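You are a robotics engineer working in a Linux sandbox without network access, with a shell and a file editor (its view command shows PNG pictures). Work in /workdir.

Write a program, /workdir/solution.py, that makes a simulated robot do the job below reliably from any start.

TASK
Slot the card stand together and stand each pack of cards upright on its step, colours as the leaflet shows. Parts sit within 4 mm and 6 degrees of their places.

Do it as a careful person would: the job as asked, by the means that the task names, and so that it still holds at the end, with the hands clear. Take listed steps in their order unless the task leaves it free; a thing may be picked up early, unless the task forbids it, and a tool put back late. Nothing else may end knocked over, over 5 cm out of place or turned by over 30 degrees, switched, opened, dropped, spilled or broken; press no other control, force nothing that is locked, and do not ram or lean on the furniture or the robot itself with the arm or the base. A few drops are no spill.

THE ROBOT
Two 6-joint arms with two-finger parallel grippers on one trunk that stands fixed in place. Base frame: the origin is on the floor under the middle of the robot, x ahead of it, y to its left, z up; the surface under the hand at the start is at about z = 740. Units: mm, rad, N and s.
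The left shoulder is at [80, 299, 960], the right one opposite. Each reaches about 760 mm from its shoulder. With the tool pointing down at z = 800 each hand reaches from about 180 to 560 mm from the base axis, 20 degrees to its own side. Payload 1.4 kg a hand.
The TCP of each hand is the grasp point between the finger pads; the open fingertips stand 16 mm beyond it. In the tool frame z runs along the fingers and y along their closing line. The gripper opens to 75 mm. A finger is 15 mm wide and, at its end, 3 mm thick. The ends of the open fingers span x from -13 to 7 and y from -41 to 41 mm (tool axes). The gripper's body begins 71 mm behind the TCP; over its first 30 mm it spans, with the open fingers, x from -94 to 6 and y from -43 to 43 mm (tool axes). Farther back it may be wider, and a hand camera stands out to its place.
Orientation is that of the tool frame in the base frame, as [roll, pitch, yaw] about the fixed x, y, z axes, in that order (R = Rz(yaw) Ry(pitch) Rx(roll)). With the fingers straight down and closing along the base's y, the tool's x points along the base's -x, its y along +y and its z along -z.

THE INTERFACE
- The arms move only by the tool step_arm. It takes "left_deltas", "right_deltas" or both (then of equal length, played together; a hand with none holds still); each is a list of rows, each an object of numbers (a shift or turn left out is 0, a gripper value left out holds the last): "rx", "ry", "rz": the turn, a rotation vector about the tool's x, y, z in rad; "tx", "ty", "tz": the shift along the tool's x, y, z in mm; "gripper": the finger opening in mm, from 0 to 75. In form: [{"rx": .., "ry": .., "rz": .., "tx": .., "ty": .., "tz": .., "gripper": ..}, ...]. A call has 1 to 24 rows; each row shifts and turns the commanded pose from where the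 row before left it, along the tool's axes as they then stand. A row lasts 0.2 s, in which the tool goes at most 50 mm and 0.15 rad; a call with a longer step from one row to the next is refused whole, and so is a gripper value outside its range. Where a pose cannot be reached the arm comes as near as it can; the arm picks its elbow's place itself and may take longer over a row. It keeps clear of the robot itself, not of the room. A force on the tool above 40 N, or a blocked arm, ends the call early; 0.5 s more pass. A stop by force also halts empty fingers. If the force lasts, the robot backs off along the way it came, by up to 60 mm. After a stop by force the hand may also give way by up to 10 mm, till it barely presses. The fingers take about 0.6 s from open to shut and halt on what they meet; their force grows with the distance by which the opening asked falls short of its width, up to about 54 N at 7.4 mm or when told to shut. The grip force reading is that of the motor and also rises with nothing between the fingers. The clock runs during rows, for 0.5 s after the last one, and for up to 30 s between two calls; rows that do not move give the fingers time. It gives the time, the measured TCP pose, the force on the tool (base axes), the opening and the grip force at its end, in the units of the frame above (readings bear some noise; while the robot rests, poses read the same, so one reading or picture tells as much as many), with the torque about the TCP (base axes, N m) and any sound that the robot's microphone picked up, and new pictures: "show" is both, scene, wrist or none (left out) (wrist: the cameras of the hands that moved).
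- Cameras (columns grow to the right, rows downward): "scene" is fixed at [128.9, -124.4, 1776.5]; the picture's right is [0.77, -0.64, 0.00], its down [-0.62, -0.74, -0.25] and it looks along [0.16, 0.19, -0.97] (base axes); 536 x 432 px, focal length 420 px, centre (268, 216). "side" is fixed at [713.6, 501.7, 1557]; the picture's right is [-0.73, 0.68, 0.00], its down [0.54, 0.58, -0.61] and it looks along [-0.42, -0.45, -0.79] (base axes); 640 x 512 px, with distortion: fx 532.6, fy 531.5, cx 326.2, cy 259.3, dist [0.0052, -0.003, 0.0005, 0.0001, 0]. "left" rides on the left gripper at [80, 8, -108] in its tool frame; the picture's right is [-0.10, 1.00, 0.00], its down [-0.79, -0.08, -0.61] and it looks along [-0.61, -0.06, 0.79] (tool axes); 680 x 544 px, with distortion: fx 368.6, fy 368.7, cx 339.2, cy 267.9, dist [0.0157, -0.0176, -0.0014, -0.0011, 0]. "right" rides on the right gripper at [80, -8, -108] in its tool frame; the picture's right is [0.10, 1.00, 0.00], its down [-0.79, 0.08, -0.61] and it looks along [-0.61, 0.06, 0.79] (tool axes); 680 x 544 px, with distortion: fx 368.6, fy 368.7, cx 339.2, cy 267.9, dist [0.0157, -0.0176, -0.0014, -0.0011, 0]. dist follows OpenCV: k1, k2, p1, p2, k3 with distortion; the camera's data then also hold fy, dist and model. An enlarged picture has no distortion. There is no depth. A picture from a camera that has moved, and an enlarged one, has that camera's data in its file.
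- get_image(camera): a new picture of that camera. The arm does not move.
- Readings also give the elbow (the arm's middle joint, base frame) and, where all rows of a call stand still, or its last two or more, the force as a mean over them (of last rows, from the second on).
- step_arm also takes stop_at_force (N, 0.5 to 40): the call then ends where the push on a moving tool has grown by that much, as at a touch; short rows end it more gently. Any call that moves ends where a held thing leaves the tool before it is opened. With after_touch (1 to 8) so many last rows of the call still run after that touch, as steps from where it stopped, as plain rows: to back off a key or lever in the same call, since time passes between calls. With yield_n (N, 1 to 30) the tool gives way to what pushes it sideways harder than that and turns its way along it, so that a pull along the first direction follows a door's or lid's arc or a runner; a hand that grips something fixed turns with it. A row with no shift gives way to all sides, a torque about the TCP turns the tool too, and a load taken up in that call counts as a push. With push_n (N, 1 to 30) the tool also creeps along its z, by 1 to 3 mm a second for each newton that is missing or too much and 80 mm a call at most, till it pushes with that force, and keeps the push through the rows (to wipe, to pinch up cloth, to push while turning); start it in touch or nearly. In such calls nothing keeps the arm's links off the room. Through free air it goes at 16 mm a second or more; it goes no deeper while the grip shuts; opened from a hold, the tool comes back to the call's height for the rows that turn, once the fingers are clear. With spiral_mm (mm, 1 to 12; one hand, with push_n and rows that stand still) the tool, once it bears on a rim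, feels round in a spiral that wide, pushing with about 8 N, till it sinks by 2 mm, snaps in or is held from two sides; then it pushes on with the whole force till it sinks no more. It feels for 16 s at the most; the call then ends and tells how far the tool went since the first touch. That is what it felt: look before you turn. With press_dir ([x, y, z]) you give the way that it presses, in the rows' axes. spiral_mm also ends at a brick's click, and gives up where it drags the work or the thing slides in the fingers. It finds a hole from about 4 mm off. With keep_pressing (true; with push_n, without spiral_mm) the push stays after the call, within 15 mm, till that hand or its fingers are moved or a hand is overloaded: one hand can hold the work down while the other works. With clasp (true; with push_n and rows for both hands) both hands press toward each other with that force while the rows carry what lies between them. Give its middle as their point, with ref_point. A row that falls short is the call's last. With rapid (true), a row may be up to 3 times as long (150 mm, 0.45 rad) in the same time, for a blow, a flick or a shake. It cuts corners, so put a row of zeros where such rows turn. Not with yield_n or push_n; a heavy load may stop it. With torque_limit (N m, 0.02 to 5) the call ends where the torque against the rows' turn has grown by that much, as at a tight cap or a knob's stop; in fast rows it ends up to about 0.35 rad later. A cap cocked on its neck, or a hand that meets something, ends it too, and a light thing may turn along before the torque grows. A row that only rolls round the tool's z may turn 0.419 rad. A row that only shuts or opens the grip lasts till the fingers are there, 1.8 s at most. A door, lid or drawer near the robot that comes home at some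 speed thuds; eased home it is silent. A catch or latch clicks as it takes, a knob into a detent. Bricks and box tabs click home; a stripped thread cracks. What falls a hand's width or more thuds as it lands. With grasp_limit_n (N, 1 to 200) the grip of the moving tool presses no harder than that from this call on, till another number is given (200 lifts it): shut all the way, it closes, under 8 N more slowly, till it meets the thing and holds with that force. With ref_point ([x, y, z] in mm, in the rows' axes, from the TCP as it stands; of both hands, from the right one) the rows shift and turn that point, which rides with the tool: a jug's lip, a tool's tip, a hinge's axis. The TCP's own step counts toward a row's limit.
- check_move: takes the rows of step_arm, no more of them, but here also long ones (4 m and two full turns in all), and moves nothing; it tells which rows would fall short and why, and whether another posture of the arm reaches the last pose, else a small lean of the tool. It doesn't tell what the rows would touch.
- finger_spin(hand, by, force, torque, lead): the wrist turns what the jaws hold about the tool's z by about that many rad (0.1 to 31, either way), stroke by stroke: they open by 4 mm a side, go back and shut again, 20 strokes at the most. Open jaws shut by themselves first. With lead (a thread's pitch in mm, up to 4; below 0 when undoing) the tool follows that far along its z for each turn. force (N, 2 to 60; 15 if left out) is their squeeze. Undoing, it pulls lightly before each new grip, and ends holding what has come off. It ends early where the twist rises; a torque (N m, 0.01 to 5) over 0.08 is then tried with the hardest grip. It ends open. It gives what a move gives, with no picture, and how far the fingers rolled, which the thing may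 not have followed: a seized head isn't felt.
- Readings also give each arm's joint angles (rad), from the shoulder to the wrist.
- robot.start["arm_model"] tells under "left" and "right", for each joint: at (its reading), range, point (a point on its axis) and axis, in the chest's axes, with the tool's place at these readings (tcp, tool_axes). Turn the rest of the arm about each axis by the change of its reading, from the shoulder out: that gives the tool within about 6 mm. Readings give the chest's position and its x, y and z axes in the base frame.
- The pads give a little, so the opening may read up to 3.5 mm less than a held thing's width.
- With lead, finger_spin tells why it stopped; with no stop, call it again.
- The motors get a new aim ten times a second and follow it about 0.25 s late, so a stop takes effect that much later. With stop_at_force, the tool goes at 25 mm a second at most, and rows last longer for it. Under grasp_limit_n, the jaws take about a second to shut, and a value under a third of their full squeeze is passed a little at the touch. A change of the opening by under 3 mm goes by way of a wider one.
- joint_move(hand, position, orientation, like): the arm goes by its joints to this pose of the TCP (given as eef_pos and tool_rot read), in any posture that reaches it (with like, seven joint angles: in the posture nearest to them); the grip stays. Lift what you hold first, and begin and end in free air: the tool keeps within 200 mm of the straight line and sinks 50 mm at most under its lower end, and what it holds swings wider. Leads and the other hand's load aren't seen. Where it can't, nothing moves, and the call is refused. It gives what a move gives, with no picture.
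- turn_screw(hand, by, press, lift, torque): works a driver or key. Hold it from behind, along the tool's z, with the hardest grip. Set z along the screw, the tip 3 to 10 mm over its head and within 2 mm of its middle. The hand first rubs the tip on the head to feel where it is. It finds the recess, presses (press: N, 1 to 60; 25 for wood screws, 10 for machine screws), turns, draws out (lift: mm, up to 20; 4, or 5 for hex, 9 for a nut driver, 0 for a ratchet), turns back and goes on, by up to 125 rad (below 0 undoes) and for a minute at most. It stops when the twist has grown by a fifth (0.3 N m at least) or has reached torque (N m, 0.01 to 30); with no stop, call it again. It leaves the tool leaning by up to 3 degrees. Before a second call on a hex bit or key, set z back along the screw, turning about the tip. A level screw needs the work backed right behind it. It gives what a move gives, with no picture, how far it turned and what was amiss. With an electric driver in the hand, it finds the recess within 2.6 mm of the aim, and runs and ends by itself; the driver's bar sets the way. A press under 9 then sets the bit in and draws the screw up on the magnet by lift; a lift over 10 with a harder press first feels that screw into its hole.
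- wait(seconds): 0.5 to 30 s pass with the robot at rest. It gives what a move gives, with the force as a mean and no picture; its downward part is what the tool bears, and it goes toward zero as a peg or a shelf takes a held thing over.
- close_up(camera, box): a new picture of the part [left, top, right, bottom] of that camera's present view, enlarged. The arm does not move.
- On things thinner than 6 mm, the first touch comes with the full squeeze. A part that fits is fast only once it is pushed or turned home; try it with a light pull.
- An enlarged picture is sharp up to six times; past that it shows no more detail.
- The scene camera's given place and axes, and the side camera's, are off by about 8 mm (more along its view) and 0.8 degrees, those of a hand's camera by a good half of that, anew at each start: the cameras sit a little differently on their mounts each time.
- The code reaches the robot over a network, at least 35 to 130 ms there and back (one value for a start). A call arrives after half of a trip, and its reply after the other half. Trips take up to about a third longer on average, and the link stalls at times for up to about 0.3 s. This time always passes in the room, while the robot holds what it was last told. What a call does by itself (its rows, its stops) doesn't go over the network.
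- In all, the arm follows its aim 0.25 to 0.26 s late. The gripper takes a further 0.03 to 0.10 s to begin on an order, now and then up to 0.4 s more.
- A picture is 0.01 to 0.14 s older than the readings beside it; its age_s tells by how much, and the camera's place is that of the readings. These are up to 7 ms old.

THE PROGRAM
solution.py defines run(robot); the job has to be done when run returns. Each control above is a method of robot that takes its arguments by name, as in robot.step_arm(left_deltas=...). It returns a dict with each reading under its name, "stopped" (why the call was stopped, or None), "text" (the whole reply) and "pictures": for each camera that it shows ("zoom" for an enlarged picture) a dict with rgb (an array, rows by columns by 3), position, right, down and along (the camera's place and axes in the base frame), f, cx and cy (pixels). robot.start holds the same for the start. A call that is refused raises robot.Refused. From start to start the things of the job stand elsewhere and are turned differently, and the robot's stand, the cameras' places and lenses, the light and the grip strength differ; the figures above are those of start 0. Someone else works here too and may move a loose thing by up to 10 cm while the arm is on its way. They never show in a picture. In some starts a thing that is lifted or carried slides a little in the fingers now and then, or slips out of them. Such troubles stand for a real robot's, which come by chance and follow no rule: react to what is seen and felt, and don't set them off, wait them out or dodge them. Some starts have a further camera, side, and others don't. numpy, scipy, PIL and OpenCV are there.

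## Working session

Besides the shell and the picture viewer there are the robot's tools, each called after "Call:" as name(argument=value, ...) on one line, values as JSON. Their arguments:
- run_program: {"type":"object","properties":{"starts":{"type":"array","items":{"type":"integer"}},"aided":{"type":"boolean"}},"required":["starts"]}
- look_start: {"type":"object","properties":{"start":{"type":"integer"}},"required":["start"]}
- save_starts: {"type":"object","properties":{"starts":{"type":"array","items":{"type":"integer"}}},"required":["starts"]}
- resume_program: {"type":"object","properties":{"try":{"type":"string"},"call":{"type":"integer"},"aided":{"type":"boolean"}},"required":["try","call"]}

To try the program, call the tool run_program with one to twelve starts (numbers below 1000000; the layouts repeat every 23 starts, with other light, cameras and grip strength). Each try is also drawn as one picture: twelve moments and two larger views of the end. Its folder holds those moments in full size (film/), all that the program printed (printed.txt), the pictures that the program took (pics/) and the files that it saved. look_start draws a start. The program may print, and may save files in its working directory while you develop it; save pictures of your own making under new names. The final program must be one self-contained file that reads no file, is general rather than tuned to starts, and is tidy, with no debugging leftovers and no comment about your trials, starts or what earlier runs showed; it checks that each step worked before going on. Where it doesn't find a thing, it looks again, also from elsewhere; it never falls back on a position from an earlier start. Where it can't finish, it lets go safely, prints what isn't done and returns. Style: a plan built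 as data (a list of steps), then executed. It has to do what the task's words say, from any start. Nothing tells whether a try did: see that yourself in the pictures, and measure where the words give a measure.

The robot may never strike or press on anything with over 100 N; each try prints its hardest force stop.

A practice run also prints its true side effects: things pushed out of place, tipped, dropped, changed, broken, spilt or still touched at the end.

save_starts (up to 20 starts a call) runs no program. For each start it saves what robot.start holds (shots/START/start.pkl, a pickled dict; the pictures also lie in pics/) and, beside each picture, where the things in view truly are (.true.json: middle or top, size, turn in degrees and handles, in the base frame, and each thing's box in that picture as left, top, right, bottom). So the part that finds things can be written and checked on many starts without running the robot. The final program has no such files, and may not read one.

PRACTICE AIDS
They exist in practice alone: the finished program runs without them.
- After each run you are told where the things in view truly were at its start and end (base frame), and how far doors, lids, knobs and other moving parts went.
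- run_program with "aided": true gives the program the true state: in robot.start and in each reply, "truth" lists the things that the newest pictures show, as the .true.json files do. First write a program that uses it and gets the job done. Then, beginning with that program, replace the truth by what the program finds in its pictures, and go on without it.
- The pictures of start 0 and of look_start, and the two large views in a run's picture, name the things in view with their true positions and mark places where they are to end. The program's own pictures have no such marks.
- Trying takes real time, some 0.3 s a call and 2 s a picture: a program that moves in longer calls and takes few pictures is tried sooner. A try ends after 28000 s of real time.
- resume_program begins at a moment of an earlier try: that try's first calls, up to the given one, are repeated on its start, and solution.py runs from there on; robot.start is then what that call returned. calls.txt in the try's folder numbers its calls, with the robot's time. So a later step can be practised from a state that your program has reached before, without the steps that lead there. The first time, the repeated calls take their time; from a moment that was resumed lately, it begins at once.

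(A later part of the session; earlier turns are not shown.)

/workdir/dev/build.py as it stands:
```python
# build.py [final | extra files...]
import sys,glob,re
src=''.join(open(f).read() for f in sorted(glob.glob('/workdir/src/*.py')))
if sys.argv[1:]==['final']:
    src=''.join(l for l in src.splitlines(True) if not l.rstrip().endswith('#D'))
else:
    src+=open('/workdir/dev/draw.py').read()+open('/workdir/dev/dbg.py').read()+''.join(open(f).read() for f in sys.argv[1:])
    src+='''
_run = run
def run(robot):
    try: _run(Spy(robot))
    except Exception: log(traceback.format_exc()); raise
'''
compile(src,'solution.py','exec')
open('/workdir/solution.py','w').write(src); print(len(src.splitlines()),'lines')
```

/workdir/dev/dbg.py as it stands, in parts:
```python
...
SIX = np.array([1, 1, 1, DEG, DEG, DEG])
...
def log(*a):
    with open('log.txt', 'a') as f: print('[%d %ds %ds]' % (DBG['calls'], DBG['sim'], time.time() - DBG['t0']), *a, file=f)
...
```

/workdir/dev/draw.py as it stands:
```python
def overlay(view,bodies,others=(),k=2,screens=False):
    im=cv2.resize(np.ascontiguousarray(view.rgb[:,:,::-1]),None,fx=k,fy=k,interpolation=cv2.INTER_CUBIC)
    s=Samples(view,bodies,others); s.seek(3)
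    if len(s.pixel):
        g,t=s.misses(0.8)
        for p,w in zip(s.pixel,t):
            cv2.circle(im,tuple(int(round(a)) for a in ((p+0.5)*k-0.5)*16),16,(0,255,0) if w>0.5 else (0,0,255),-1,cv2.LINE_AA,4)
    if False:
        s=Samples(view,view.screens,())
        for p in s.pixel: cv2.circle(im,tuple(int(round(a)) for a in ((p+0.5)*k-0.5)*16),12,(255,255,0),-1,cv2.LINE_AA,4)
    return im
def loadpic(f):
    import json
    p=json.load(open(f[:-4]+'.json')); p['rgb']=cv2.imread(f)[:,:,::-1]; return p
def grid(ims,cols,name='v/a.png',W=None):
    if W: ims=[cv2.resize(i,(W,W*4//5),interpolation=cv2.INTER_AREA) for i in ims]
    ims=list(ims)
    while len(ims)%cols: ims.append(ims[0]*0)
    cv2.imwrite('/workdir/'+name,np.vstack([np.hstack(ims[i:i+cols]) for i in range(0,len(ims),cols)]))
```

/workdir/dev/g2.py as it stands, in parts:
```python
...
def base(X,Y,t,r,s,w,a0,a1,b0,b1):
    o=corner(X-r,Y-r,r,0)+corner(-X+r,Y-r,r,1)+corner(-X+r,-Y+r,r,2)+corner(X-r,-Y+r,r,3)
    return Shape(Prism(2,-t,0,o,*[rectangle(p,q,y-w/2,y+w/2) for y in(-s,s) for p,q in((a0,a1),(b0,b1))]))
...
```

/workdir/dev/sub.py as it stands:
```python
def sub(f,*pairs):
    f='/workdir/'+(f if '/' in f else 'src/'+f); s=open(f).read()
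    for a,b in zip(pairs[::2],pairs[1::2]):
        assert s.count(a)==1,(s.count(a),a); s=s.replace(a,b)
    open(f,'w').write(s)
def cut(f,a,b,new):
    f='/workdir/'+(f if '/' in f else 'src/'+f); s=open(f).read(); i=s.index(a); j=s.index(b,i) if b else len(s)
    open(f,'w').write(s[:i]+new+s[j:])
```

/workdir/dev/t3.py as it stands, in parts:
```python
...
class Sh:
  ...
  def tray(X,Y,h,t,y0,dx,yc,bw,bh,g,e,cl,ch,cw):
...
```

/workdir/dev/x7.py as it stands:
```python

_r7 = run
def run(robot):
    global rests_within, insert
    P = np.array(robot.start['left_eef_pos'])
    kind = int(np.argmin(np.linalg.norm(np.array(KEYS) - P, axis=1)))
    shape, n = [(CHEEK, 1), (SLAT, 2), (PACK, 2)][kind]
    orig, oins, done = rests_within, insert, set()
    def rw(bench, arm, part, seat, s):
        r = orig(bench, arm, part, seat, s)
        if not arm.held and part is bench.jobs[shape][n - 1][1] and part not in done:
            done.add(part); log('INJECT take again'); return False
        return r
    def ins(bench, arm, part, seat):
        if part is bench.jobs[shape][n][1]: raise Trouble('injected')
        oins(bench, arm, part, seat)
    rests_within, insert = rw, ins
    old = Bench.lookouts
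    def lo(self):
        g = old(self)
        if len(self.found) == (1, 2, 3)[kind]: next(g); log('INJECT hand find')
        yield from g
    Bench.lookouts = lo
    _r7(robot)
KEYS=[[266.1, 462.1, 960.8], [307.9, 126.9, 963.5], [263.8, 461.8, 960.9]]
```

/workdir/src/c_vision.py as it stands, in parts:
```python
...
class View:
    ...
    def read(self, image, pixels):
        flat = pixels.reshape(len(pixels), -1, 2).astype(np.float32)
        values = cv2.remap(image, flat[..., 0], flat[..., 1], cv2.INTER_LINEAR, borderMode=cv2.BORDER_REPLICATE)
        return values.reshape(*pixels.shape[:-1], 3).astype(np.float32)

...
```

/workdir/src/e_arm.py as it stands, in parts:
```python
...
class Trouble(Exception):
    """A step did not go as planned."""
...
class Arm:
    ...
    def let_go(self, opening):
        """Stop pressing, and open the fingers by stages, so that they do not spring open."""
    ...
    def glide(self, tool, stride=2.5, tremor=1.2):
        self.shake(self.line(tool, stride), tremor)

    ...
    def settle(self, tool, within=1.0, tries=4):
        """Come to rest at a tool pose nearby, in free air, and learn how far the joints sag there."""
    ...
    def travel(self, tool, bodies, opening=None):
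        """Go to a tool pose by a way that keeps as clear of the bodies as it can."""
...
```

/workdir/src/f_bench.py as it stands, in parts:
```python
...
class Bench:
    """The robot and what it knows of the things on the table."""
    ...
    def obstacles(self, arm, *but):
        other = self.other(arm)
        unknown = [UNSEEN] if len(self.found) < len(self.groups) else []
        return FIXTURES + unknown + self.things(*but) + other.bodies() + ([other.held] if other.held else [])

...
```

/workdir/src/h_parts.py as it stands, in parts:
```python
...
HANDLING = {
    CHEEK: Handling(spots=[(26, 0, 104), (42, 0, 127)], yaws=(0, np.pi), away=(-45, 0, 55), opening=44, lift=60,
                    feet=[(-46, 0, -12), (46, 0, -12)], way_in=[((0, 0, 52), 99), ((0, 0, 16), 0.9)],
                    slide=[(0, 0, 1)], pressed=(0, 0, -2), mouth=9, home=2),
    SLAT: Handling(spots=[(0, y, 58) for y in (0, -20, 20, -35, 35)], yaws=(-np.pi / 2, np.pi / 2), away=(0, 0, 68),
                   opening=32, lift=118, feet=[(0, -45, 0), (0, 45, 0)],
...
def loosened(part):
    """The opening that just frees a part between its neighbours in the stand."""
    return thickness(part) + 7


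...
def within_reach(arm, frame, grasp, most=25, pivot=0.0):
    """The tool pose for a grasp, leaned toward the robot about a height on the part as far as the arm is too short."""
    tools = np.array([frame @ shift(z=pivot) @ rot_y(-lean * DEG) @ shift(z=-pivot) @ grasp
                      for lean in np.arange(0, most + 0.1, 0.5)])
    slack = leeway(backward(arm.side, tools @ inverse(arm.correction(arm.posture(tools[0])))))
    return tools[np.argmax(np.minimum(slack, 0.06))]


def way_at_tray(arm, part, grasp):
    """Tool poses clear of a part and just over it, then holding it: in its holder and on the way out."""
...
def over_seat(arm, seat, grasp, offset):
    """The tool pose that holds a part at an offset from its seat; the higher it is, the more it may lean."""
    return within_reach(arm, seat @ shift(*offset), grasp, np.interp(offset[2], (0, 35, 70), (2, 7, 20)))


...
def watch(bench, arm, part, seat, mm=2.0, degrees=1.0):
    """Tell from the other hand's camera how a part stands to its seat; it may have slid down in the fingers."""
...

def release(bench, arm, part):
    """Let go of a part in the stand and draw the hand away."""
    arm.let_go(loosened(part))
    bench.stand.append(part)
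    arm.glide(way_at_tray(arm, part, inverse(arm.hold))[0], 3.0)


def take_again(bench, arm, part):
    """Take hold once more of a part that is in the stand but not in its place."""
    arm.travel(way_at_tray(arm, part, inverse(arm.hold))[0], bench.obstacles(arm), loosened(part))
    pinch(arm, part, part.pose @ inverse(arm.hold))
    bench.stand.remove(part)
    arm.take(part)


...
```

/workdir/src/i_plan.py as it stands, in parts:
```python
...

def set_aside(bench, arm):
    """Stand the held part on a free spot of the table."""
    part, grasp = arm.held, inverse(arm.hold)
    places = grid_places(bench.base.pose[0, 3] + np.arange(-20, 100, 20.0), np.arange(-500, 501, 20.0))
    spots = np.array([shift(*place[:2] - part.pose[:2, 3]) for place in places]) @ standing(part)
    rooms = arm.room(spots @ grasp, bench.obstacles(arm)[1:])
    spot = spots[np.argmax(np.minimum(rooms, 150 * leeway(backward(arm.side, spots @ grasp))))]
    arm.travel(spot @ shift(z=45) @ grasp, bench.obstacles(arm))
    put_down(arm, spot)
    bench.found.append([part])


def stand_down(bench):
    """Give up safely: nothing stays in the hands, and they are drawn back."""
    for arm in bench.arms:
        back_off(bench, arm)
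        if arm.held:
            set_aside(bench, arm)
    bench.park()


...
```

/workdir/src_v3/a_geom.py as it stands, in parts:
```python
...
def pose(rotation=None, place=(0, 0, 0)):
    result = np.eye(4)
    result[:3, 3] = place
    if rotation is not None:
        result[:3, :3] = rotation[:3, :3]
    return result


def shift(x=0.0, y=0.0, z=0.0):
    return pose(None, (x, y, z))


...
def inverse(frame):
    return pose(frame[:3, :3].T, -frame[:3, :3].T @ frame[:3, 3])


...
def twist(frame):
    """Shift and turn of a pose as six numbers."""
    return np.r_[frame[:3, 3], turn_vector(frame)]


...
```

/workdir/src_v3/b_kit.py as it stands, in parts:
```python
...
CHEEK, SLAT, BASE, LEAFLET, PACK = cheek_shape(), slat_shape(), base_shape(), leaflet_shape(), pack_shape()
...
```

View /workdir/runs/022_start4/film.png

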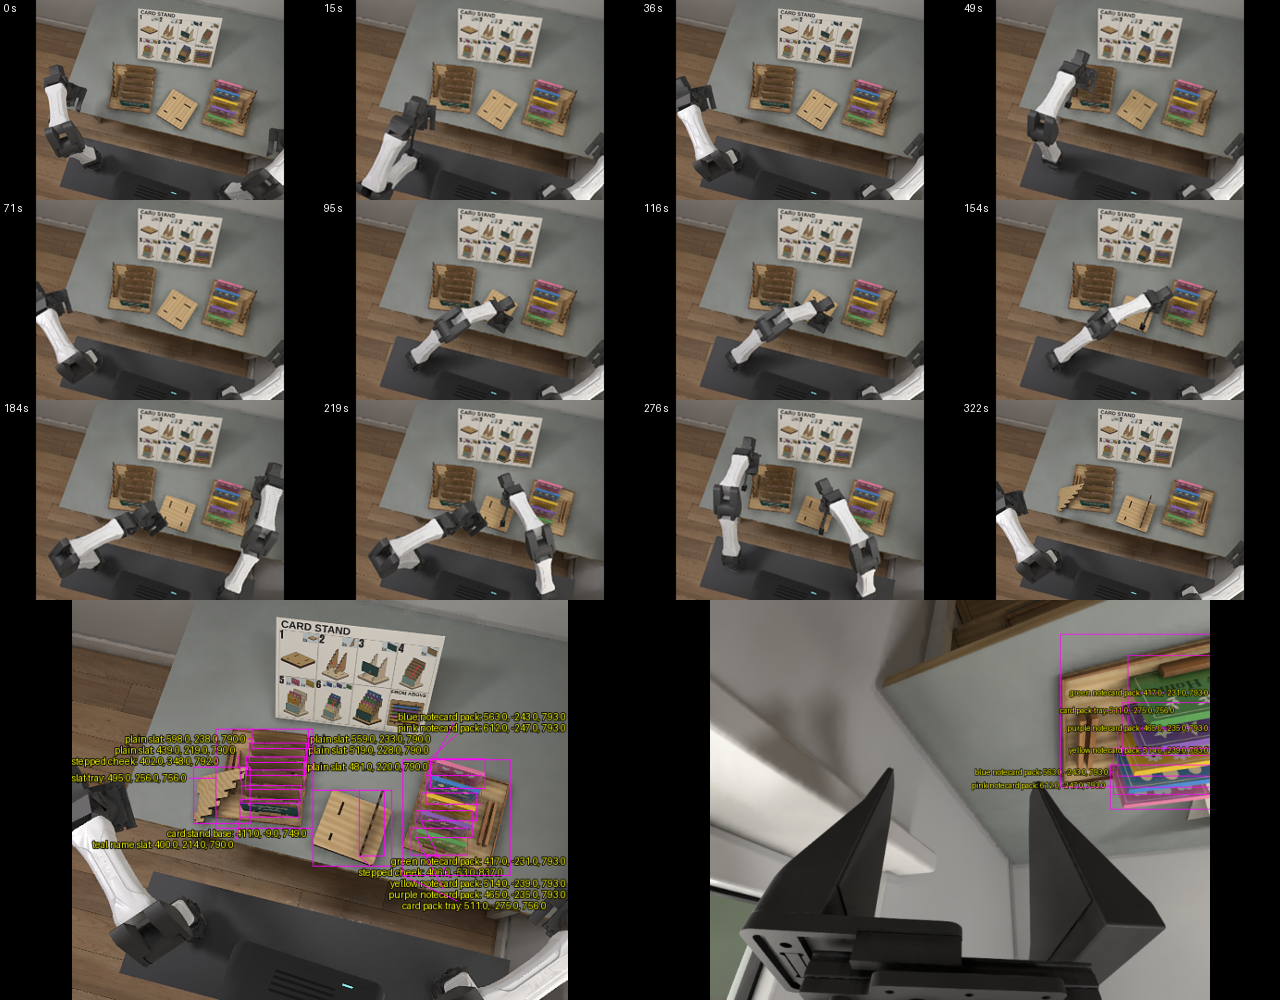

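```bash
cd /workdir && python3 - <<'E'
exec(open('dev/sub.py').read())
cut('i_plan.py','def set_aside','def stand_down','''def put_back(bench, arm):
    """Stand the held part in its holder again, feeling for the gap."""
    part, (tray, holder) = arm.held, bench.holders[arm.held]
    home, across = tray[0].pose @ holder, np.eye(3)[np.argmin(part.shape.high - part.shape.low)]

    def at(aside, height):
        return within_reach(arm, home @ shift(*aside * across) @ shift(z=height), inverse(arm.hold))

    arm.travel(at(0, HANDLING[part.shape].lift), bench.obstacles(arm))
    for aside in (0, 2, -2, 4, -4, 6, -6):
        arm.settle(at(aside, 34), within=2.0, tries=2)
        arm.glide(at(aside, 0))
        log('  put back', aside, twist(inverse(home) @ part.pose) / SIX, arm.force)  #D
        if part.pose[2, 3] < home[2, 3] + 9:
            break
    release(arm, tray)


''')
sub('i_plan.py','set_aside(bench, arm)','put_back(bench, arm)')
cut('h_parts.py','def release','def take_again','''def release(arm, group):
    """Let go of the held part, which from now on belongs to a group, and draw the hand away."""
    part = arm.held
    group.append(part)
    arm.let_go(loosened(part))
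    arm.glide(way_at_tray(arm, part, inverse(arm.hold))[0], 3.0)


''')
sub('h_parts.py','            release(bench, arm, part)','            release(arm, bench.stand)')
sub('dev/x7.py',"[(CHEEK, 1), (SLAT, 2), (PACK, 2)][kind]","[(CHEEK, 1), (SLAT, 1), (PACK, 1)][kind]","    Bench.lookouts = lo\n","","rests_within, insert = rw, ins","insert = ins",
"raise Trouble('injected')","""
            arm.travel(over_seat(arm, bench.base.pose @ seat, inverse(arm.hold), HANDLING[shape].way_in[0][0]), bench.obstacles(arm))
            watch(bench, arm, part, seat, 5.0, 2.0); raise Trouble('injected')""")
E
python3 dev/build.py dev/x7.py
```

```text
1769 lines
```

Call:
run_program(starts=[4,14,20], aided=true)

```text
start 4: the program ran to its end; ended at 328 s after 160 calls; force stops 0; side effects: none; picture: runs/023_start4/film.png
truly, at the start (base frame, mm): card stand base middle [435.0, -9.0, 749.0], turned 161.0 degrees; stepped cheek middle [485.0, 343.0, 838.0], turned -83.0 degrees; stepped cheek middle [505.0, -355.0, 838.0], turned -95.0 degrees; teal name slat middle [400.0, 214.0, 790.0], turned -83.0 degrees; plain slat middle [439.0, 219.0, 790.0], turned -83.0 degrees; plain slat middle [479.0, 223.0, 790.0], turned -83.0 degrees; plain slat middle [519.0, 228.0, 790.0], turned -83.0 degrees; plain slat middle [559.0, 233.0, 790.0], turned -83.0 degrees; plain slat middle [598.0, 238.0, 790.0], turned -83.0 degrees; yellow notecard pack middle [514.0, -239.0, 793.0], turned -95.0 degrees; pink notecard pack middle [612.0, -247.0, 793.0], turned -95.0 degrees; green notecard pack middle [417.0, -231.0, 793.0], turned -95.0 degrees; purple notecard pack middle [465.0, -235.0, 793.0], turned -95.0 degrees; blue notecard pack middle [563.0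, -243.0, 793.0], turned -95.0 degrees; slat tray middle [495.0, 256.0, 756.0], turned -83.0 degrees; card pack tray middle [511.0, -275.0, 756.0], turned -95.0 degrees
truly, at the end (base frame, mm): card stand base middle [409.0, -2.0, 749.0], turned -90.0 degrees; stepped cheek middle [484.0, 343.0, 838.0], turned -83.0 degrees; stepped cheek middle [408.0, -47.0, 837.0], turned -90.0 degrees; teal name slat middle [400.0, 214.0, 790.0], turned -83.0 degrees; plain slat middle [439.0, 219.0, 790.0], turned -83.0 degrees; plain slat middle [479.0, 223.0, 790.0], turned -83.0 degrees; plain slat middle [519.0, 228.0, 790.0], turned -83.0 degrees; plain slat middle [559.0, 233.0, 790.0], turned -83.0 degrees; plain slat middle [598.0, 238.0, 790.0], turned -83.0 degrees; yellow notecard pack middle [514.0, -239.0, 793.0], turned -95.0 degrees; pink notecard pack middle [612.0, -247.0, 793.0], turned -95.0 degrees; green notecard pack middle [417.0, -231.0, 793.0], turned -95.0 degrees; purple notecard pack middle [465.0, -235.0, 793.0], turned -95.0 degrees; blue notecard pack middle [563.0, -243.0, 793.0], turned -95.0 degrees; card pack tray middle [511.0, -275.0, 756.0], turned -95.0 degrees
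While trying to slot in cheek 2: injected
While trying to slot in cheek 2: injected
While trying to slot in cheek 2: injected
While trying to slot in cheek 2: injected
While trying to slot in cheek 2: injected
While trying to slot in cheek 2: injected
Stopped because injected. Not done: slot in cheek 2; slot in slat 1; slot in slat 2; slot in slat 3; slot in slat 4; slot in slat 5; slot in slat 6; stand its pack on step 1; stand its pack on step 2; stand its pack on step 3; stand its pack on step 4; stand its pack on step 5; see that all is in place; draw the hands back.

start 14: the program ran to its end; ended at 438 s after 210 calls; force stops 0; side effects: none; picture: runs/023_start14/film.png
truly, at the start (base frame, mm): card stand base middle [456.0, 35.0, 749.0], turned -58.0 degrees; stepped cheek middle [445.0, 391.0, 838.0], turned -91.0 degrees; stepped cheek middle [458.0, -314.0, 838.0], turned -90.0 degrees; teal name slat middle [342.0, 275.0, 790.0], turned -91.0 degrees; plain slat middle [382.0, 275.0, 790.0], turned -91.0 degrees; plain slat middle [422.0, 274.0, 790.0], turned -91.0 degrees; plain slat middle [462.0, 273.0, 790.0], turned -91.0 degrees; plain slat middle [502.0, 272.0, 790.0], turned -91.0 degrees; plain slat middle [542.0, 271.0, 790.0], turned -91.0 degrees; yellow notecard pack middle [457.0, -198.0, 793.0], turned -90.0 degrees; pink notecard pack middle [555.0, -197.0, 793.0], turned -90.0 degrees; green notecard pack middle [359.0, -198.0, 793.0], turned -90.0 degrees; purple notecard pack middle [408.0, -198.0, 793.0], turned -90.0 degrees; blue notecard pack middle [506.0, -197.0, 793.0], turned -90.0 degrees; slat tray middle [443.0, 303.0, 756.0], turned -91.0 degrees; card pack tray middle [457.0, -234.0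, 756.0], turned -90.0 degrees
truly, at the end (base frame, mm): card stand base middle [356.0, 5.0, 749.0], turned -90.0 degrees; stepped cheek middle [356.0, 50.0, 837.0], turned -90.0 degrees; stepped cheek middle [356.0, -40.0, 837.0], turned -90.0 degrees; teal name slat middle [304.0, 5.0, 802.0], turned -90.0 degrees; plain slat middle [383.0, 272.0, 790.0], turned -91.0 degrees; plain slat middle [422.0, 274.0, 790.0], turned -91.0 degrees; plain slat middle [462.0, 273.0, 790.0], turned -91.0 degrees; plain slat middle [502.0, 272.0, 790.0], turned -91.0 degrees; plain slat middle [542.0, 271.0, 790.0], turned -91.0 degrees; yellow notecard pack middle [457.0, -198.0, 793.0], turned -90.0 degrees; pink notecard pack middle [555.0, -197.0, 793.0], turned -90.0 degrees; green notecard pack middle [359.0, -198.0, 793.0], turned -90.0 degrees; purple notecard pack middle [408.0, -198.0, 793.0], turned -90.0 degrees; blue notecard pack middle [506.0, -197.0, 793.0], turned -90.0 degrees; slat tray middle [443.0, 303.0, 756.0], turned -91.0 degrees; card pack tray middle [457.0, -234.0, 756.0], turned -90.0 degrees
While trying to slot in slat 2: injected
While trying to slot in slat 2: injected
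While trying to slot in slat 2: injected
While trying to slot in slat 2: injected
While trying to slot in slat 2: injected
While trying to slot in slat 2: injected
Stopped because injected. Not done: slot in slat 2; slot in slat 3; slot in slat 4; slot in slat 5; slot in slat 6; stand its pack on step 1; stand its pack on step 2; stand its pack on step 3; stand its pack on step 4; stand its pack on step 5; see that all is in place; draw the hands back.

start 20: the program ran to its end; ended at 951 s after 444 calls; force stops 0; side effects: none; picture: runs/023_start20/film.png
truly, at the start (base frame, mm): card stand base middle [435.0, -3.0, 749.0], turned 117.0 degrees; stepped cheek middle [450.0, 343.0, 838.0], turned -90.0 degrees; stepped cheek middle [448.0, -346.0, 838.0], turned -89.0 degrees; teal name slat middle [350.0, 225.0, 790.0], turned -90.0 degrees; plain slat middle [390.0, 225.0, 790.0], turned -90.0 degrees; plain slat middle [430.0, 225.0, 790.0], turned -90.0 degrees; plain slat middle [470.0, 225.0, 790.0], turned -90.0 degrees; plain slat middle [510.0, 225.0, 790.0], turned -90.0 degrees; plain slat middle [550.0, 225.0, 790.0], turned -90.0 degrees; yellow notecard pack middle [445.0, -230.0, 793.0], turned -89.0 degrees; pink notecard pack middle [543.0, -227.0, 793.0], turned -89.0 degrees; green notecard pack middle [347.0, -232.0, 793.0], turned -89.0 degrees; purple notecard pack middle [396.0, -231.0, 793.0], turned -89.0 degrees; blue notecard pack middle [494.0, -228.0, 793.0], turned -89.0 degrees; card pack tray middle [446.0, -266.0, 756.0], turned -89.0 degrees; slat tray middle [450.0, 255.0, 756.0], turned -90.0 degrees
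truly, at the end (base frame, mm): card stand base middle [356.0, -2.0, 749.0], turned -90.0 degrees; stepped cheek middle [356.0, 43.0, 837.0], turned -90.0 degrees; stepped cheek middle [357.0, -47.0, 837.0], turned -90.0 degrees; teal name slat middle [304.0, -2.0, 802.0], turned -89.0 degrees; plain slat middle [325.0, -2.0, 828.0], turned -89.0 degrees; plain slat middle [346.0, -2.0, 854.0], turned -89.0 degrees; plain slat middle [367.0, -2.0, 880.0], turned -89.0 degrees; plain slat middle [388.0, -2.0, 906.0], turned -89.0 degrees; plain slat middle [409.0, -1.0, 932.0], turned -89.0 degrees; yellow notecard pack middle [314.0, -3.0, 859.0], turned -89.0 degrees; pink notecard pack middle [543.0, -226.0, 793.0], turned -88.0 degrees; green notecard pack middle [347.0, -232.0, 793.0], turned -89.0 degrees; purple notecard pack middle [396.0, -231.0, 793.0], turned -89.0 degrees; blue notecard pack middle [494.0, -228.0, 793.0], turned -89.0 degrees; card pack tray middle [446.0, -266.0, 756.0], turned -89.0 degrees; slat tray middle [449.0, 255.0, 756.0], turned -90.0 degrees
While trying to stand its pack on step 2: injected
While trying to stand its pack on step 2: injected
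While trying to stand its pack on step 2: injected
While trying to stand its pack on step 2: injected
While trying to stand its pack on step 2: injected
While trying to stand its pack on step 2: injected
Stopped because injected. Not done: stand its pack on step 2; stand its pack on step 3; stand its pack on step 4; stand its pack on step 5; see that all is in place; draw the hands back.
```

```bash
cd /workdir && grep -h "put back" runs/023*/log.txt; python3 dev/build.py; free -g | head -2; df -h . | tail -1
```

```text
[197 398s 578s]   put back 0 [ 2.83  1.3  12.41  0.37 -0.65  0.19] [-2.3  0.2  7.1]
[200 409s 591s]   put back 2 [ 4.93  0.51 12.49  0.26 -0.54  0.04] [-1.1 -0.7  7.6]
[203 420s 604s]   put back -2 [ 0.59 -0.63  3.03 -0.15 -0.52 -0.  ] [-0.6  0.2 -0.1]
[436 933s 1187s]   put back 0 [ 0.61 -0.06  3.44  0.11 -0.3   0.06] [-3.   0.6 -1.8]
[152 310s 424s]   put back 0 [ 0.37  0.87  2.35  0.09 -0.04  0.21] [ 3.3  0.2 -0.7]
1743 lines
               total        used        free      shared  buff/cache   available
Mem:               3           0           3           0           0           3
/dev/vda        252G  4.8G   77G   6% /
```

Call:
run_program(starts=[70,74,78,80,83,84,86,87,90,91])

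```text
start 70: the program ran to its end; ended at 1216 s after 540 calls; force stops 0; side effects: none; picture: runs/024_start70/film.png
truly, at the start (base frame, mm): card stand base middle [507.0, 34.0, 749.0], turned 112.0 degrees; stepped cheek middle [500.0, 393.0, 838.0], turned -90.0 degrees; stepped cheek middle [529.0, -312.0, 838.0], turned -78.0 degrees; teal name slat middle [400.0, 275.0, 790.0], turned -90.0 degrees; plain slat middle [440.0, 275.0, 790.0], turned -90.0 degrees; plain slat middle [480.0, 275.0, 790.0], turned -90.0 degrees; plain slat middle [520.0, 275.0, 790.0], turned -90.0 degrees; plain slat middle [560.0, 275.0, 790.0], turned -90.0 degrees; plain slat middle [600.0, 275.0, 790.0], turned -90.0 degrees; yellow notecard pack middle [506.0, -198.0, 793.0], turned -78.0 degrees; pink notecard pack middle [602.0, -179.0, 793.0], turned -78.0 degrees; green notecard pack middle [410.0, -218.0, 793.0], turned -78.0 degrees; purple notecard pack middle [458.0, -208.0, 793.0], turned -78.0 degrees; blue notecard pack middle [554.0, -188.0, 793.0], turned -78.0 degrees; slat tray middle [500.0, 305.0, 756.0], turned -90.0 degrees; card pack tray middle [513.0, -234.0, 756.0], turned -78.0 degrees
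truly, at the end (base frame, mm): card stand base middle [411.0, 0.0, 749.0], turned -89.0 degrees; stepped cheek middle [411.0, 45.0, 837.0], turned -89.0 degrees; stepped cheek middle [412.0, -45.0, 837.0], turned -89.0 degrees; teal name slat middle [359.0, -1.0, 802.0], turned -89.0 degrees; plain slat middle [380.0, 0.0, 828.0], turned -89.0 degrees; plain slat middle [401.0, 0.0, 854.0], turned -89.0 degrees; plain slat middle [422.0, 0.0, 880.0], turned -89.0 degrees; plain slat middle [443.0, 1.0, 906.0], turned -89.0 degrees; plain slat middle [464.0, 1.0, 932.0], turned -89.0 degrees; yellow notecard pack middle [370.0, 1.0, 859.0], turned -89.0 degrees; pink notecard pack middle [390.0, 0.0, 885.0], turned -89.0 degrees; green notecard pack middle [410.0, 0.0, 911.0], turned -89.0 degrees; purple notecard pack middle [433.0, 0.0, 937.0], turned -89.0 degrees; blue notecard pack middle [453.0, 1.0, 963.0], turned -89.0 degrees; slat tray middle [499.0, 305.0, 756.0], turned -90.0 degrees; card pack tray middle [509.0, -234.0, 756.0], turned -78.0 degrees
The stand is slotted together and every pack stands on its step.

start 74: the program ran to its end; ended at 926 s after 399 calls; force stops 0; side effects: none; picture: runs/024_start74/film.png
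truly, at the start (base frame, mm): card stand base middle [509.0, 69.0, 749.0], turned -161.0 degrees; stepped cheek middle [475.0, 459.0, 838.0], turned -113.0 degrees; stepped cheek middle [457.0, -259.0, 838.0], turned -93.0 degrees; teal name slat middle [338.0, 388.0, 790.0], turned -113.0 degrees; plain slat middle [375.0, 373.0, 790.0], turned -113.0 degrees; plain slat middle [412.0, 357.0, 790.0], turned -113.0 degrees; plain slat middle [448.0, 342.0, 790.0], turned -113.0 degrees; plain slat middle [485.0, 327.0, 790.0], turned -113.0 degrees; plain slat middle [522.0, 311.0, 790.0], turned -113.0 degrees; yellow notecard pack middle [463.0, -143.0, 793.0], turned -93.0 degrees; pink notecard pack middle [561.0, -148.0, 793.0], turned -93.0 degrees; green notecard pack middle [365.0, -138.0, 793.0], turned -93.0 degrees; purple notecard pack middle [414.0, -141.0, 793.0], turned -93.0 degrees; blue notecard pack middle [512.0, -146.0, 793.0], turned -93.0 degrees; slat tray middle [442.0, 377.0, 756.0], turned -113.0 degrees; card pack tray middle [461.0, -179.0, 756.0], turned -93.0 degrees
truly, at the end (base frame, mm): card stand base middle [356.0, 64.0, 749.0], turned -90.0 degrees; stepped cheek middle [439.0, 425.0, 818.0], turned -113.0 degrees; stepped cheek middle [407.0, 342.0, 830.0], turned -115.0 degrees; teal name slat middle [400.0, 402.0, 876.0], turned -112.0 degrees; plain slat middle [424.0, 388.0, 856.0], turned -113.0 degrees; plain slat middle [448.0, 373.0, 836.0], turned -115.0 degrees; plain slat middle [472.0, 360.0, 816.0], turned -115.0 degrees; plain slat middle [485.0, 353.0, 795.0], turned -112.0 degrees; plain slat middle [531.0, 310.0, 782.0], turned -112.0 degrees; yellow notecard pack middle [463.0, -143.0, 793.0], turned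 -93.0 degrees; pink notecard pack middle [561.0, -148.0, 793.0], turned -93.0 degrees; green notecard pack middle [365.0, -138.0, 793.0], turned -93.0 degrees; purple notecard pack middle [414.0, -141.0, 793.0], turned -93.0 degrees; blue notecard pack middle [512.0, -146.0, 793.0], turned -93.0 degrees; slat tray middle [350.0, 404.0, 756.0], turned -120.0 degrees
While trying to slot in slat 6: the slat does not come to its place
While trying to slot in slat 6: the base is not where it should be
While trying to slot in slat 6: the right hand finds no place to look from
While trying to slot in slat 6: the right hand finds no place to look from
While trying to slot in slat 6: the right hand finds no place to look from
While trying to slot in slat 6: the right hand finds no place to look from
While trying to let go: the left arm did not get there: stopped in row 23 (left hand): the arm was blocked (hand on something outside); the commanded pose is now the measured one
While trying to let go: the left arm did not get there: stopped in row 23 (left hand): the arm was blocked (hand on something outside); the commanded pose is now the measured one
While trying to let go: the left arm did not get there: stopped in row 23 (left hand): the arm was blocked (hand on something outside); the commanded pose is now the measured one
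Stopped because the right hand finds no place to look from. Not done: slot in slat 6; stand its pack on step 1; stand its pack on step 2; stand its pack on step 3; stand its pack on step 4; stand its pack on step 5; see that all is in place; draw the hands back.

start 78: the program ran to its end; ended at 1261 s after 550 calls; force stops 0; side effects: none; picture: runs/024_start78/film.png
truly, at the start (base frame, mm): card stand base middle [503.0, -6.0, 749.0], turned 168.0 degrees; stepped cheek middle [502.0, 349.0, 838.0], turned -93.0 degrees; stepped cheek middle [502.0, -339.0, 838.0], turned -91.0 degrees; teal name slat middle [397.0, 236.0, 790.0], turned -93.0 degrees; plain slat middle [437.0, 234.0, 790.0], turned -93.0 degrees; plain slat middle [477.0, 232.0, 790.0], turned -93.0 degrees; plain slat middle [517.0, 230.0, 790.0], turned -93.0 degrees; plain slat middle [557.0, 228.0, 790.0], turned -93.0 degrees; plain slat middle [597.0, 227.0, 790.0], turned -93.0 degrees; yellow notecard pack middle [505.0, -224.0, 793.0], turned -91.0 degrees; pink notecard pack middle [603.0, -226.0, 793.0], turned -91.0 degrees; green notecard pack middle [407.0, -221.0, 793.0], turned -91.0 degrees; purple notecard pack middle [456.0, -222.0, 793.0], turned -91.0 degrees; blue notecard pack middle [554.0, -225.0, 793.0], turned -91.0 degrees; card pack tray middle [504.0, -260.0, 756.0], turned -91.0 degrees; slat tray middle [498.0, 261.0, 756.0], turned -93.0 degrees
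truly, at the end (base frame, mm): card stand base middle [405.0, -16.0, 749.0], turned -89.0 degrees; stepped cheek middle [405.0, 29.0, 837.0], turned -89.0 degrees; stepped cheek middle [406.0, -61.0, 837.0], turned -89.0 degrees; teal name slat middle [353.0, -17.0, 802.0], turned -89.0 degrees; plain slat middle [374.0, -17.0, 828.0], turned -89.0 degrees; plain slat middle [395.0, -16.0, 854.0], turned -89.0 degrees; plain slat middle [416.0, -16.0, 880.0], turned -89.0 degrees; plain slat middle [437.0, -16.0, 906.0], turned -89.0 degrees; plain slat middle [458.0, -15.0, 932.0], turned -89.0 degrees; yellow notecard pack middle [362.0, -18.0, 859.0], turned -89.0 degrees; pink notecard pack middle [384.0, -17.0, 885.0], turned -89.0 degrees; green notecard pack middle [404.0, -15.0, 911.0], turned -89.0 degrees; purple notecard pack middle [427.0, -17.0, 937.0], turned -89.0 degrees; blue notecard pack middle [448.0, -16.0, 963.0], turned -89.0 degrees; card pack tray middle [504.0, -259.0, 756.0], turned -91.0 degrees; slat tray middle [498.0, 261.0, 756.0], turned -93.0 degrees
The stand is slotted together and every pack stands on its step.

start 80: the program ran to its end; ended at 1498 s after 671 calls; force stops 0; side effects: none; picture: runs/024_start80/film.png
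truly, at the start (base frame, mm): card stand base middle [401.0, 36.0, 749.0], turned -101.0 degrees; stepped cheek middle [400.0, 393.0, 838.0], turned -90.0 degrees; stepped cheek middle [404.0, -319.0, 838.0], turned -81.0 degrees; teal name slat middle [300.0, 275.0, 790.0], turned -90.0 degrees; plain slat middle [340.0, 275.0, 790.0], turned -90.0 degrees; plain slat middle [380.0, 275.0, 790.0], turned -90.0 degrees; plain slat middle [420.0, 275.0, 790.0], turned -90.0 degrees; plain slat middle [460.0, 275.0, 790.0], turned -90.0 degrees; plain slat middle [500.0, 275.0, 790.0], turned -90.0 degrees; yellow notecard pack middle [385.0, -204.0, 793.0], turned -81.0 degrees; pink notecard pack middle [482.0, -188.0, 793.0], turned -81.0 degrees; green notecard pack middle [289.0, -220.0, 793.0], turned -81.0 degrees; purple notecard pack middle [337.0, -212.0, 793.0], turned -81.0 degrees; blue notecard pack middle [434.0, -196.0, 793.0], turned -81.0 degrees; slat tray middle [400.0, 305.0, 756.0], turned -90.0 degrees; card pack tray middle [391.0, -240.0, 756.0], turned -81.0 degrees
truly, at the end (base frame, mm): card stand base middle [380.0, 10.0, 749.0], turned -90.0 degrees; stepped cheek middle [380.0, 55.0, 837.0], turned -90.0 degrees; stepped cheek middle [380.0, -35.0, 837.0], turned -90.0 degrees; teal name slat middle [328.0, 10.0, 802.0], turned -90.0 degrees; plain slat middle [349.0, 10.0, 828.0], turned -90.0 degrees; plain slat middle [370.0, 10.0, 854.0], turned -90.0 degrees; plain slat middle [391.0, 10.0, 880.0], turned -90.0 degrees; plain slat middle [411.0, 10.0, 906.0], turned -89.0 degrees; plain slat middle [433.0, 10.0, 932.0], turned -90.0 degrees; yellow notecard pack middle [339.0, 9.0, 859.0], turned -90.0 degrees; pink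 notecard pack middle [360.0, 9.0, 885.0], turned -90.0 degrees; green notecard pack middle [380.0, 9.0, 911.0], turned -90.0 degrees; purple notecard pack middle [400.0, 8.0, 937.0], turned -89.0 degrees; blue notecard pack middle [420.0, 8.0, 963.0], turned -89.0 degrees; slat tray middle [398.0, 305.0, 756.0], turned -90.0 degrees; card pack tray middle [391.0, -240.0, 756.0], turned -81.0 degrees
While trying to slot in slat 4: the slat does not come to its place
While trying to slot in slat 4: the slat does not come to its place
While trying to slot in slat 4: the slat does not come to its place
While trying to slot in slat 4: the slat does not come to its place
The stand is slotted together and every pack stands on its step.

start 83: the program ran to its end; ended at 138 s after 79 calls; force stops 0; side effects: none; picture: runs/024_start83/film.png
truly, at the start (base frame, mm): card stand base middle [456.0, 35.0, 749.0], turned -58.0 degrees; stepped cheek middle [445.0, 391.0, 838.0], turned -91.0 degrees; stepped cheek middle [458.0, -314.0, 838.0], turned -90.0 degrees; teal name slat middle [342.0, 275.0, 790.0], turned -91.0 degrees; plain slat middle [382.0, 275.0, 790.0], turned -91.0 degrees; plain slat middle [422.0, 274.0, 790.0], turned -91.0 degrees; plain slat middle [462.0, 273.0, 790.0], turned -91.0 degrees; plain slat middle [502.0, 272.0, 790.0], turned -91.0 degrees; plain slat middle [542.0, 271.0, 790.0], turned -91.0 degrees; yellow notecard pack middle [457.0, -198.0, 793.0], turned -90.0 degrees; pink notecard pack middle [555.0, -197.0, 793.0], turned -90.0 degrees; green notecard pack middle [359.0, -198.0, 793.0], turned -90.0 degrees; purple notecard pack middle [408.0, -198.0, 793.0], turned -90.0 degrees; blue notecard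 pack middle [506.0, -197.0, 793.0], turned -90.0 degrees; slat tray middle [443.0, 303.0, 756.0], turned -91.0 degrees; card pack tray middle [457.0, -234.0, 756.0], turned -90.0 degrees
truly, at the end (base frame, mm): card stand base middle [365.0, 3.0, 749.0], turned -89.0 degrees; stepped cheek middle [445.0, 391.0, 838.0], turned -91.0 degrees; stepped cheek middle [573.0, -263.0, 836.0], turned -82.0 degrees; teal name slat middle [342.0, 275.0, 790.0], turned -91.0 degrees; plain slat middle [382.0, 275.0, 790.0], turned -91.0 degrees; plain slat middle [422.0, 274.0, 790.0], turned -91.0 degrees; plain slat middle [462.0, 273.0, 790.0], turned -91.0 degrees; plain slat middle [502.0, 272.0, 790.0], turned -91.0 degrees; plain slat middle [542.0, 271.0, 790.0], turned -91.0 degrees; yellow notecard pack middle [457.0, -198.0, 793.0], turned -90.0 degrees; pink notecard pack middle [555.0, -197.0, 793.0], turned -90.0 degrees; green notecard pack middle [359.0, -198.0, 793.0], turned -90.0 degrees; purple notecard pack middle [408.0, -198.0, 793.0], turned -90.0 degrees; blue notecard pack middle [506.0, -197.0, 793.0], turned -90.0 degrees; slat tray middle [443.0, 303.0, 756.0], turned -91.0 degrees; card pack tray middle [457.0, -234.0, 756.0], turned -90.0 degrees
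While trying to slot in cheek 1: the cheek slipped out of the fingers
While trying to slot in cheek 1: the base is not where it should be
While trying to slot in cheek 1: the left hand finds no place to look from
While trying to slot in cheek 1: the left hand finds no place to look from
While trying to slot in cheek 1: the left hand finds no place to look from
While trying to slot in cheek 1: the left hand finds no place to look from
Stopped because the left hand finds no place to look from. Not done: slot in cheek 1; slot in cheek 2; slot in slat 1; slot in slat 2; slot in slat 3; slot in slat 4; slot in slat 5; slot in slat 6; stand its pack on step 1; stand its pack on step 2; stand its pack on step 3; stand its pack on step 4; stand its pack on step 5; see that all is in place; draw the hands back.

start 84: the program ran to its end; ended at 1206 s after 527 calls; force stops 0; side effects: none; picture: runs/024_start84/film.png
truly, at the start (base frame, mm): card stand base middle [465.0, -99.0, 749.0], turned 33.0 degrees; stepped cheek middle [493.0, 257.0, 838.0], turned -92.0 degrees; stepped cheek middle [494.0, -445.0, 838.0], turned -90.0 degrees; teal name slat middle [390.0, 142.0, 790.0], turned -92.0 degrees; plain slat middle [430.0, 141.0, 790.0], turned -92.0 degrees; plain slat middle [470.0, 140.0, 790.0], turned -92.0 degrees; plain slat middle [510.0, 139.0, 790.0], turned -92.0 degrees; plain slat middle [550.0, 138.0, 790.0], turned -92.0 degrees; plain slat middle [590.0, 136.0, 790.0], turned -92.0 degrees; yellow notecard pack middle [493.0, -329.0, 793.0], turned -90.0 degrees; pink notecard pack middle [591.0, -329.0, 793.0], turned -90.0 degrees; green notecard pack middle [395.0, -330.0, 793.0], turned -90.0 degrees; purple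 notecard pack middle [444.0, -330.0, 793.0], turned -90.0 degrees; blue notecard pack middle [542.0, -329.0, 793.0], turned -90.0 degrees; card pack tray middle [493.0, -365.0, 756.0], turned -90.0 degrees; slat tray middle [491.0, 169.0, 756.0], turned -92.0 degrees
truly, at the end (base frame, mm): card stand base middle [397.0, -64.0, 749.0], turned -90.0 degrees; stepped cheek middle [397.0, -19.0, 837.0], turned -90.0 degrees; stepped cheek middle [397.0, -109.0, 837.0], turned -90.0 degrees; teal name slat middle [344.0, -64.0, 802.0], turned -90.0 degrees; plain slat middle [365.0, -64.0, 828.0], turned -90.0 degrees; plain slat middle [387.0, -64.0, 854.0], turned -90.0 degrees; plain slat middle [408.0, -64.0, 880.0], turned -90.0 degrees; plain slat middle [428.0, -64.0, 906.0], turned -90.0 degrees; plain slat middle [449.0, -64.0, 932.0], turned -90.0 degrees; yellow notecard pack middle [354.0, -65.0, 859.0], turned -90.0 degrees; pink notecard pack middle [375.0, -66.0, 885.0], turned -90.0 degrees; green notecard pack middle [396.0, -64.0, 911.0], turned -90.0 degrees; purple notecard pack middle [418.0, -64.0, 937.0], turned -90.0 degrees; blue notecard pack middle [439.0, -64.0, 963.0], turned -90.0 degrees; card pack tray middle [493.0, -365.0, 756.0], turned -89.0 degrees
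The stand is slotted together and every pack stands on its step.

start 86: the program ran to its end; ended at 1312 s after 553 calls; force stops 0; side effects: none; picture: runs/024_start86/film.png
truly, at the start (base frame, mm): card stand base middle [466.0, 16.0, 749.0], turned -6.0 degrees; stepped cheek middle [507.0, 363.0, 838.0], turned -92.0 degrees; stepped cheek middle [507.0, -353.0, 838.0], turned -94.0 degrees; teal name slat middle [402.0, 250.0, 790.0], turned -92.0 degrees; plain slat middle [442.0, 248.0, 790.0], turned -92.0 degrees; plain slat middle [482.0, 246.0, 790.0], turned -92.0 degrees; plain slat middle [522.0, 244.0, 790.0], turned -92.0 degrees; plain slat middle [561.0, 243.0, 790.0], turned -92.0 degrees; plain slat middle [601.0, 241.0, 790.0], turned -92.0 degrees; yellow notecard pack middle [515.0, -237.0, 793.0], turned -94.0 degrees; pink notecard pack middle [613.0, -244.0, 793.0], turned -94.0 degrees; green notecard pack middle [417.0, -230.0, 793.0], turned -94.0 degrees; purple notecard pack middle [466.0, -234.0, 793.0], turned -94.0 degrees; blue notecard pack middle [564.0, -240.0, 793.0], turned -94.0 degrees; slat tray middle [503.0, 275.0, 756.0], turned -92.0 degrees; card pack tray middle [512.0, -273.0, 756.0], turned -94.0 degrees
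truly, at the end (base frame, mm): card stand base middle [415.0, -9.0, 749.0], turned -89.0 degrees; stepped cheek middle [414.0, 36.0, 837.0], turned -89.0 degrees; stepped cheek middle [416.0, -54.0, 837.0], turned -89.0 degrees; teal name slat middle [363.0, -10.0, 802.0], turned -89.0 degrees; plain slat middle [383.0, -10.0, 828.0], turned -89.0 degrees; plain slat middle [404.0, -9.0, 854.0], turned -89.0 degrees; plain slat middle [426.0, -9.0, 880.0], turned -89.0 degrees; plain slat middle [446.0, -8.0, 906.0], turned -89.0 degrees; plain slat middle [468.0, -8.0, 932.0], turned -89.0 degrees; yellow notecard pack middle [373.0, -10.0, 859.0], turned -89.0 degrees; pink notecard pack middle [394.0, -9.0, 885.0], turned -89.0 degrees; green notecard pack middle [416.0, -10.0, 911.0], turned -89.0 degrees; purple notecard pack middle [436.0, -9.0, 937.0], turned -89.0 degrees; blue notecard pack middle [458.0, -9.0, 963.0], turned -89.0 degrees; slat tray middle [499.0, 276.0, 756.0], turned -92.0 degrees; card pack tray middle [512.0, -273.0, 756.0], turned -94.0 degrees
The stand is slotted together and every pack stands on its step.

start 87: the program ran to its end; ended at 1181 s after 529 calls; force stops 0; side effects: none; picture: runs/024_start87/film.png
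truly, at the start (base frame, mm): card stand base middle [514.0, -39.0, 749.0], turned 97.0 degrees; stepped cheek middle [452.0, 300.0, 838.0], turned -93.0 degrees; stepped cheek middle [456.0, -394.0, 838.0], turned -94.0 degrees; teal name slat middle [345.0, 188.0, 790.0], turned -93.0 degrees; plain slat middle [385.0, 185.0, 790.0], turned -93.0 degrees; plain slat middle [425.0, 183.0, 790.0], turned -93.0 degrees; plain slat middle [465.0, 181.0, 790.0], turned -93.0 degrees; plain slat middle [505.0, 178.0, 790.0], turned -93.0 degrees; plain slat middle [545.0, 176.0, 790.0], turned -93.0 degrees; yellow notecard pack middle [464.0, -278.0, 793.0], turned -94.0 degrees; pink notecard pack middle [562.0, -285.0, 793.0], turned -94.0 degrees; green notecard pack middle [366.0, -271.0, 793.0], turned -94.0 degrees; purple notecard pack middle [415.0, -275.0, 793.0], turned -94.0 degrees; blue notecard pack middle [513.0, -282.0, 793.0], turned -94.0 degrees; card pack tray middle [461.0, -314.0, 756.0], turned -94.0 degrees; slat tray middle [447.0, 212.0, 756.0], turned -93.0 degrees
truly, at the end (base frame, mm): card stand base middle [370.0, -22.0, 749.0], turned -90.0 degrees; stepped cheek middle [370.0, 23.0, 837.0], turned -90.0 degrees; stepped cheek middle [370.0, -67.0, 837.0], turned -90.0 degrees; teal name slat middle [318.0, -22.0, 802.0], turned -90.0 degrees; plain slat middle [339.0, -22.0, 828.0], turned -90.0 degrees; plain slat middle [360.0, -22.0, 854.0], turned -90.0 degrees; plain slat middle [381.0, -22.0, 880.0], turned -90.0 degrees; plain slat middle [401.0, -22.0, 906.0], turned -90.0 degrees; plain slat middle [423.0, -22.0, 932.0], turned -90.0 degrees; yellow notecard pack middle [329.0, -22.0, 859.0], turned -90.0 degrees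; pink notecard pack middle [349.0, -21.0, 885.0], turned -90.0 degrees; green notecard pack middle [369.0, -21.0, 911.0], turned -90.0 degrees; purple notecard pack middle [391.0, -23.0, 937.0], turned -90.0 degrees; blue notecard pack middle [411.0, -22.0, 963.0], turned -90.0 degrees; card pack tray middle [461.0, -314.0, 756.0], turned -94.0 degrees; slat tray middle [446.0, 212.0, 756.0], turned -93.0 degrees
The stand is slotted together and every pack stands on its step.

start 90: the program ran to its end; ended at 1256 s after 555 calls; force stops 0; side effects: none; picture: runs/024_start90/film.png
truly, at the start (base frame, mm): card stand base middle [329.0, 70.0, 749.0], turned 99.0 degrees; stepped cheek middle [398.0, 437.0, 838.0], turned -93.0 degrees; stepped cheek middle [400.0, -257.0, 838.0], turned -85.0 degrees; teal name slat middle [292.0, 325.0, 790.0], turned -93.0 degrees; plain slat middle [332.0, 323.0, 790.0], turned -93.0 degrees; plain slat middle [372.0, 321.0, 790.0], turned -93.0 degrees; plain slat middle [412.0, 318.0, 790.0], turned -93.0 degrees; plain slat middle [452.0, 316.0, 790.0], turned -93.0 degrees; plain slat middle [492.0, 314.0, 790.0], turned -93.0 degrees; yellow notecard pack middle [391.0, -141.0, 793.0], turned -85.0 degrees; pink notecard pack middle [489.0, -134.0, 793.0], turned -85.0 degrees; green notecard pack middle [293.0, -149.0, 793.0], turned -85.0 degrees; purple notecard pack middle [342.0, -145.0, 793.0], turned -85.0 degrees; blue notecard pack middle [440.0, -137.0, 793.0], turned -85.0 degrees; slat tray middle [393.0, 349.0, 756.0], turned -93.0 degrees; card pack tray middle [394.0, -177.0, 756.0], turned -85.0 degrees
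truly, at the end (base frame, mm): card stand base middle [346.0, 57.0, 749.0], turned -91.0 degrees; stepped cheek middle [347.0, 103.0, 837.0], turned -91.0 degrees; stepped cheek middle [346.0, 13.0, 837.0], turned -91.0 degrees; teal name slat middle [294.0, 58.0, 802.0], turned -91.0 degrees; plain slat middle [315.0, 58.0, 828.0], turned -91.0 degrees; plain slat middle [336.0, 58.0, 854.0], turned -91.0 degrees; plain slat middle [357.0, 57.0, 880.0], turned -91.0 degrees; plain slat middle [378.0, 57.0, 906.0], turned -91.0 degrees; plain slat middle [399.0, 57.0, 932.0], turned -91.0 degrees; yellow notecard pack middle [306.0, 58.0, 859.0], turned -91.0 degrees; pink notecard pack middle [326.0, 56.0, 885.0], turned -91.0 degrees; green notecard pack middle [347.0, 57.0, 911.0], turned -91.0 degrees; purple notecard pack middle [369.0, 57.0, 937.0], turned -91.0 degrees; blue notecard pack middle [389.0, 55.0, 963.0], turned -90.0 degrees; slat tray middle [393.0, 349.0, 756.0], turned -93.0 degrees; card pack tray middle [393.0, -177.0, 756.0], turned -85.0 degrees
The stand is slotted together and every pack stands on its step.

start 91: the program ran to its end; ended at 1285 s after 548 calls; force stops 0; side effects: none; picture: runs/024_start91/film.png
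truly, at the start (base frame, mm): card stand base middle [467.0, -27.0, 749.0], turned -32.0 degrees; stepped cheek middle [454.0, 355.0, 838.0], turned -94.0 degrees; stepped cheek middle [464.0, -367.0, 838.0], turned -82.0 degrees; teal name slat middle [346.0, 244.0, 790.0], turned -94.0 degrees; plain slat middle [386.0, 241.0, 790.0], turned -94.0 degrees; plain slat middle [426.0, 239.0, 790.0], turned -94.0 degrees; plain slat middle [466.0, 236.0, 790.0], turned -94.0 degrees; plain slat middle [506.0, 233.0, 790.0], turned -94.0 degrees; plain slat middle [545.0, 230.0, 790.0], turned -94.0 degrees; yellow notecard pack middle [447.0, -253.0, 793.0], turned -82.0 degrees; pink notecard pack middle [544.0, -238.0, 793.0], turned -82.0 degrees; green notecard pack middle [350.0, -267.0, 793.0], turned -82.0 degrees; purple notecard pack middle [398.0, -260.0, 793.0], turned -82.0 degrees; blue notecard pack middle [495.0, -245.0, 793.0], turned -82.0 degrees; slat tray middle [448.0, 267.0, 756.0], turned -94.0 degrees; card pack tray middle [452.0, -288.0, 756.0], turned -82.0 degrees
truly, at the end (base frame, mm): card stand base middle [355.0, -12.0, 749.0], turned -90.0 degrees; stepped cheek middle [355.0, 33.0, 837.0], turned -90.0 degrees; stepped cheek middle [355.0, -57.0, 837.0], turned -90.0 degrees; teal name slat middle [303.0, -12.0, 802.0], turned -90.0 degrees; plain slat middle [324.0, -12.0, 828.0], turned -90.0 degrees; plain slat middle [345.0, -12.0, 854.0], turned -90.0 degrees; plain slat middle [366.0, -12.0, 880.0], turned -90.0 degrees; plain slat middle [387.0, -12.0, 906.0], turned -90.0 degrees; plain slat middle [408.0, -12.0, 932.0], turned -90.0 degrees; yellow notecard pack middle [315.0, -13.0, 859.0], turned -90.0 degrees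; pink notecard pack middle [336.0, -12.0, 885.0], turned -90.0 degrees; green notecard pack middle [355.0, -12.0, 911.0], turned -90.0 degrees; purple notecard pack middle [378.0, -13.0, 937.0], turned -90.0 degrees; blue notecard pack middle [399.0, -12.0, 963.0], turned -89.0 degrees; card pack tray middle [452.0, -288.0, 756.0], turned -81.0 degrees; slat tray middle [448.0, 267.0, 756.0], turned -94.0 degrees
The stand is slotted together and every pack stands on its step.
```

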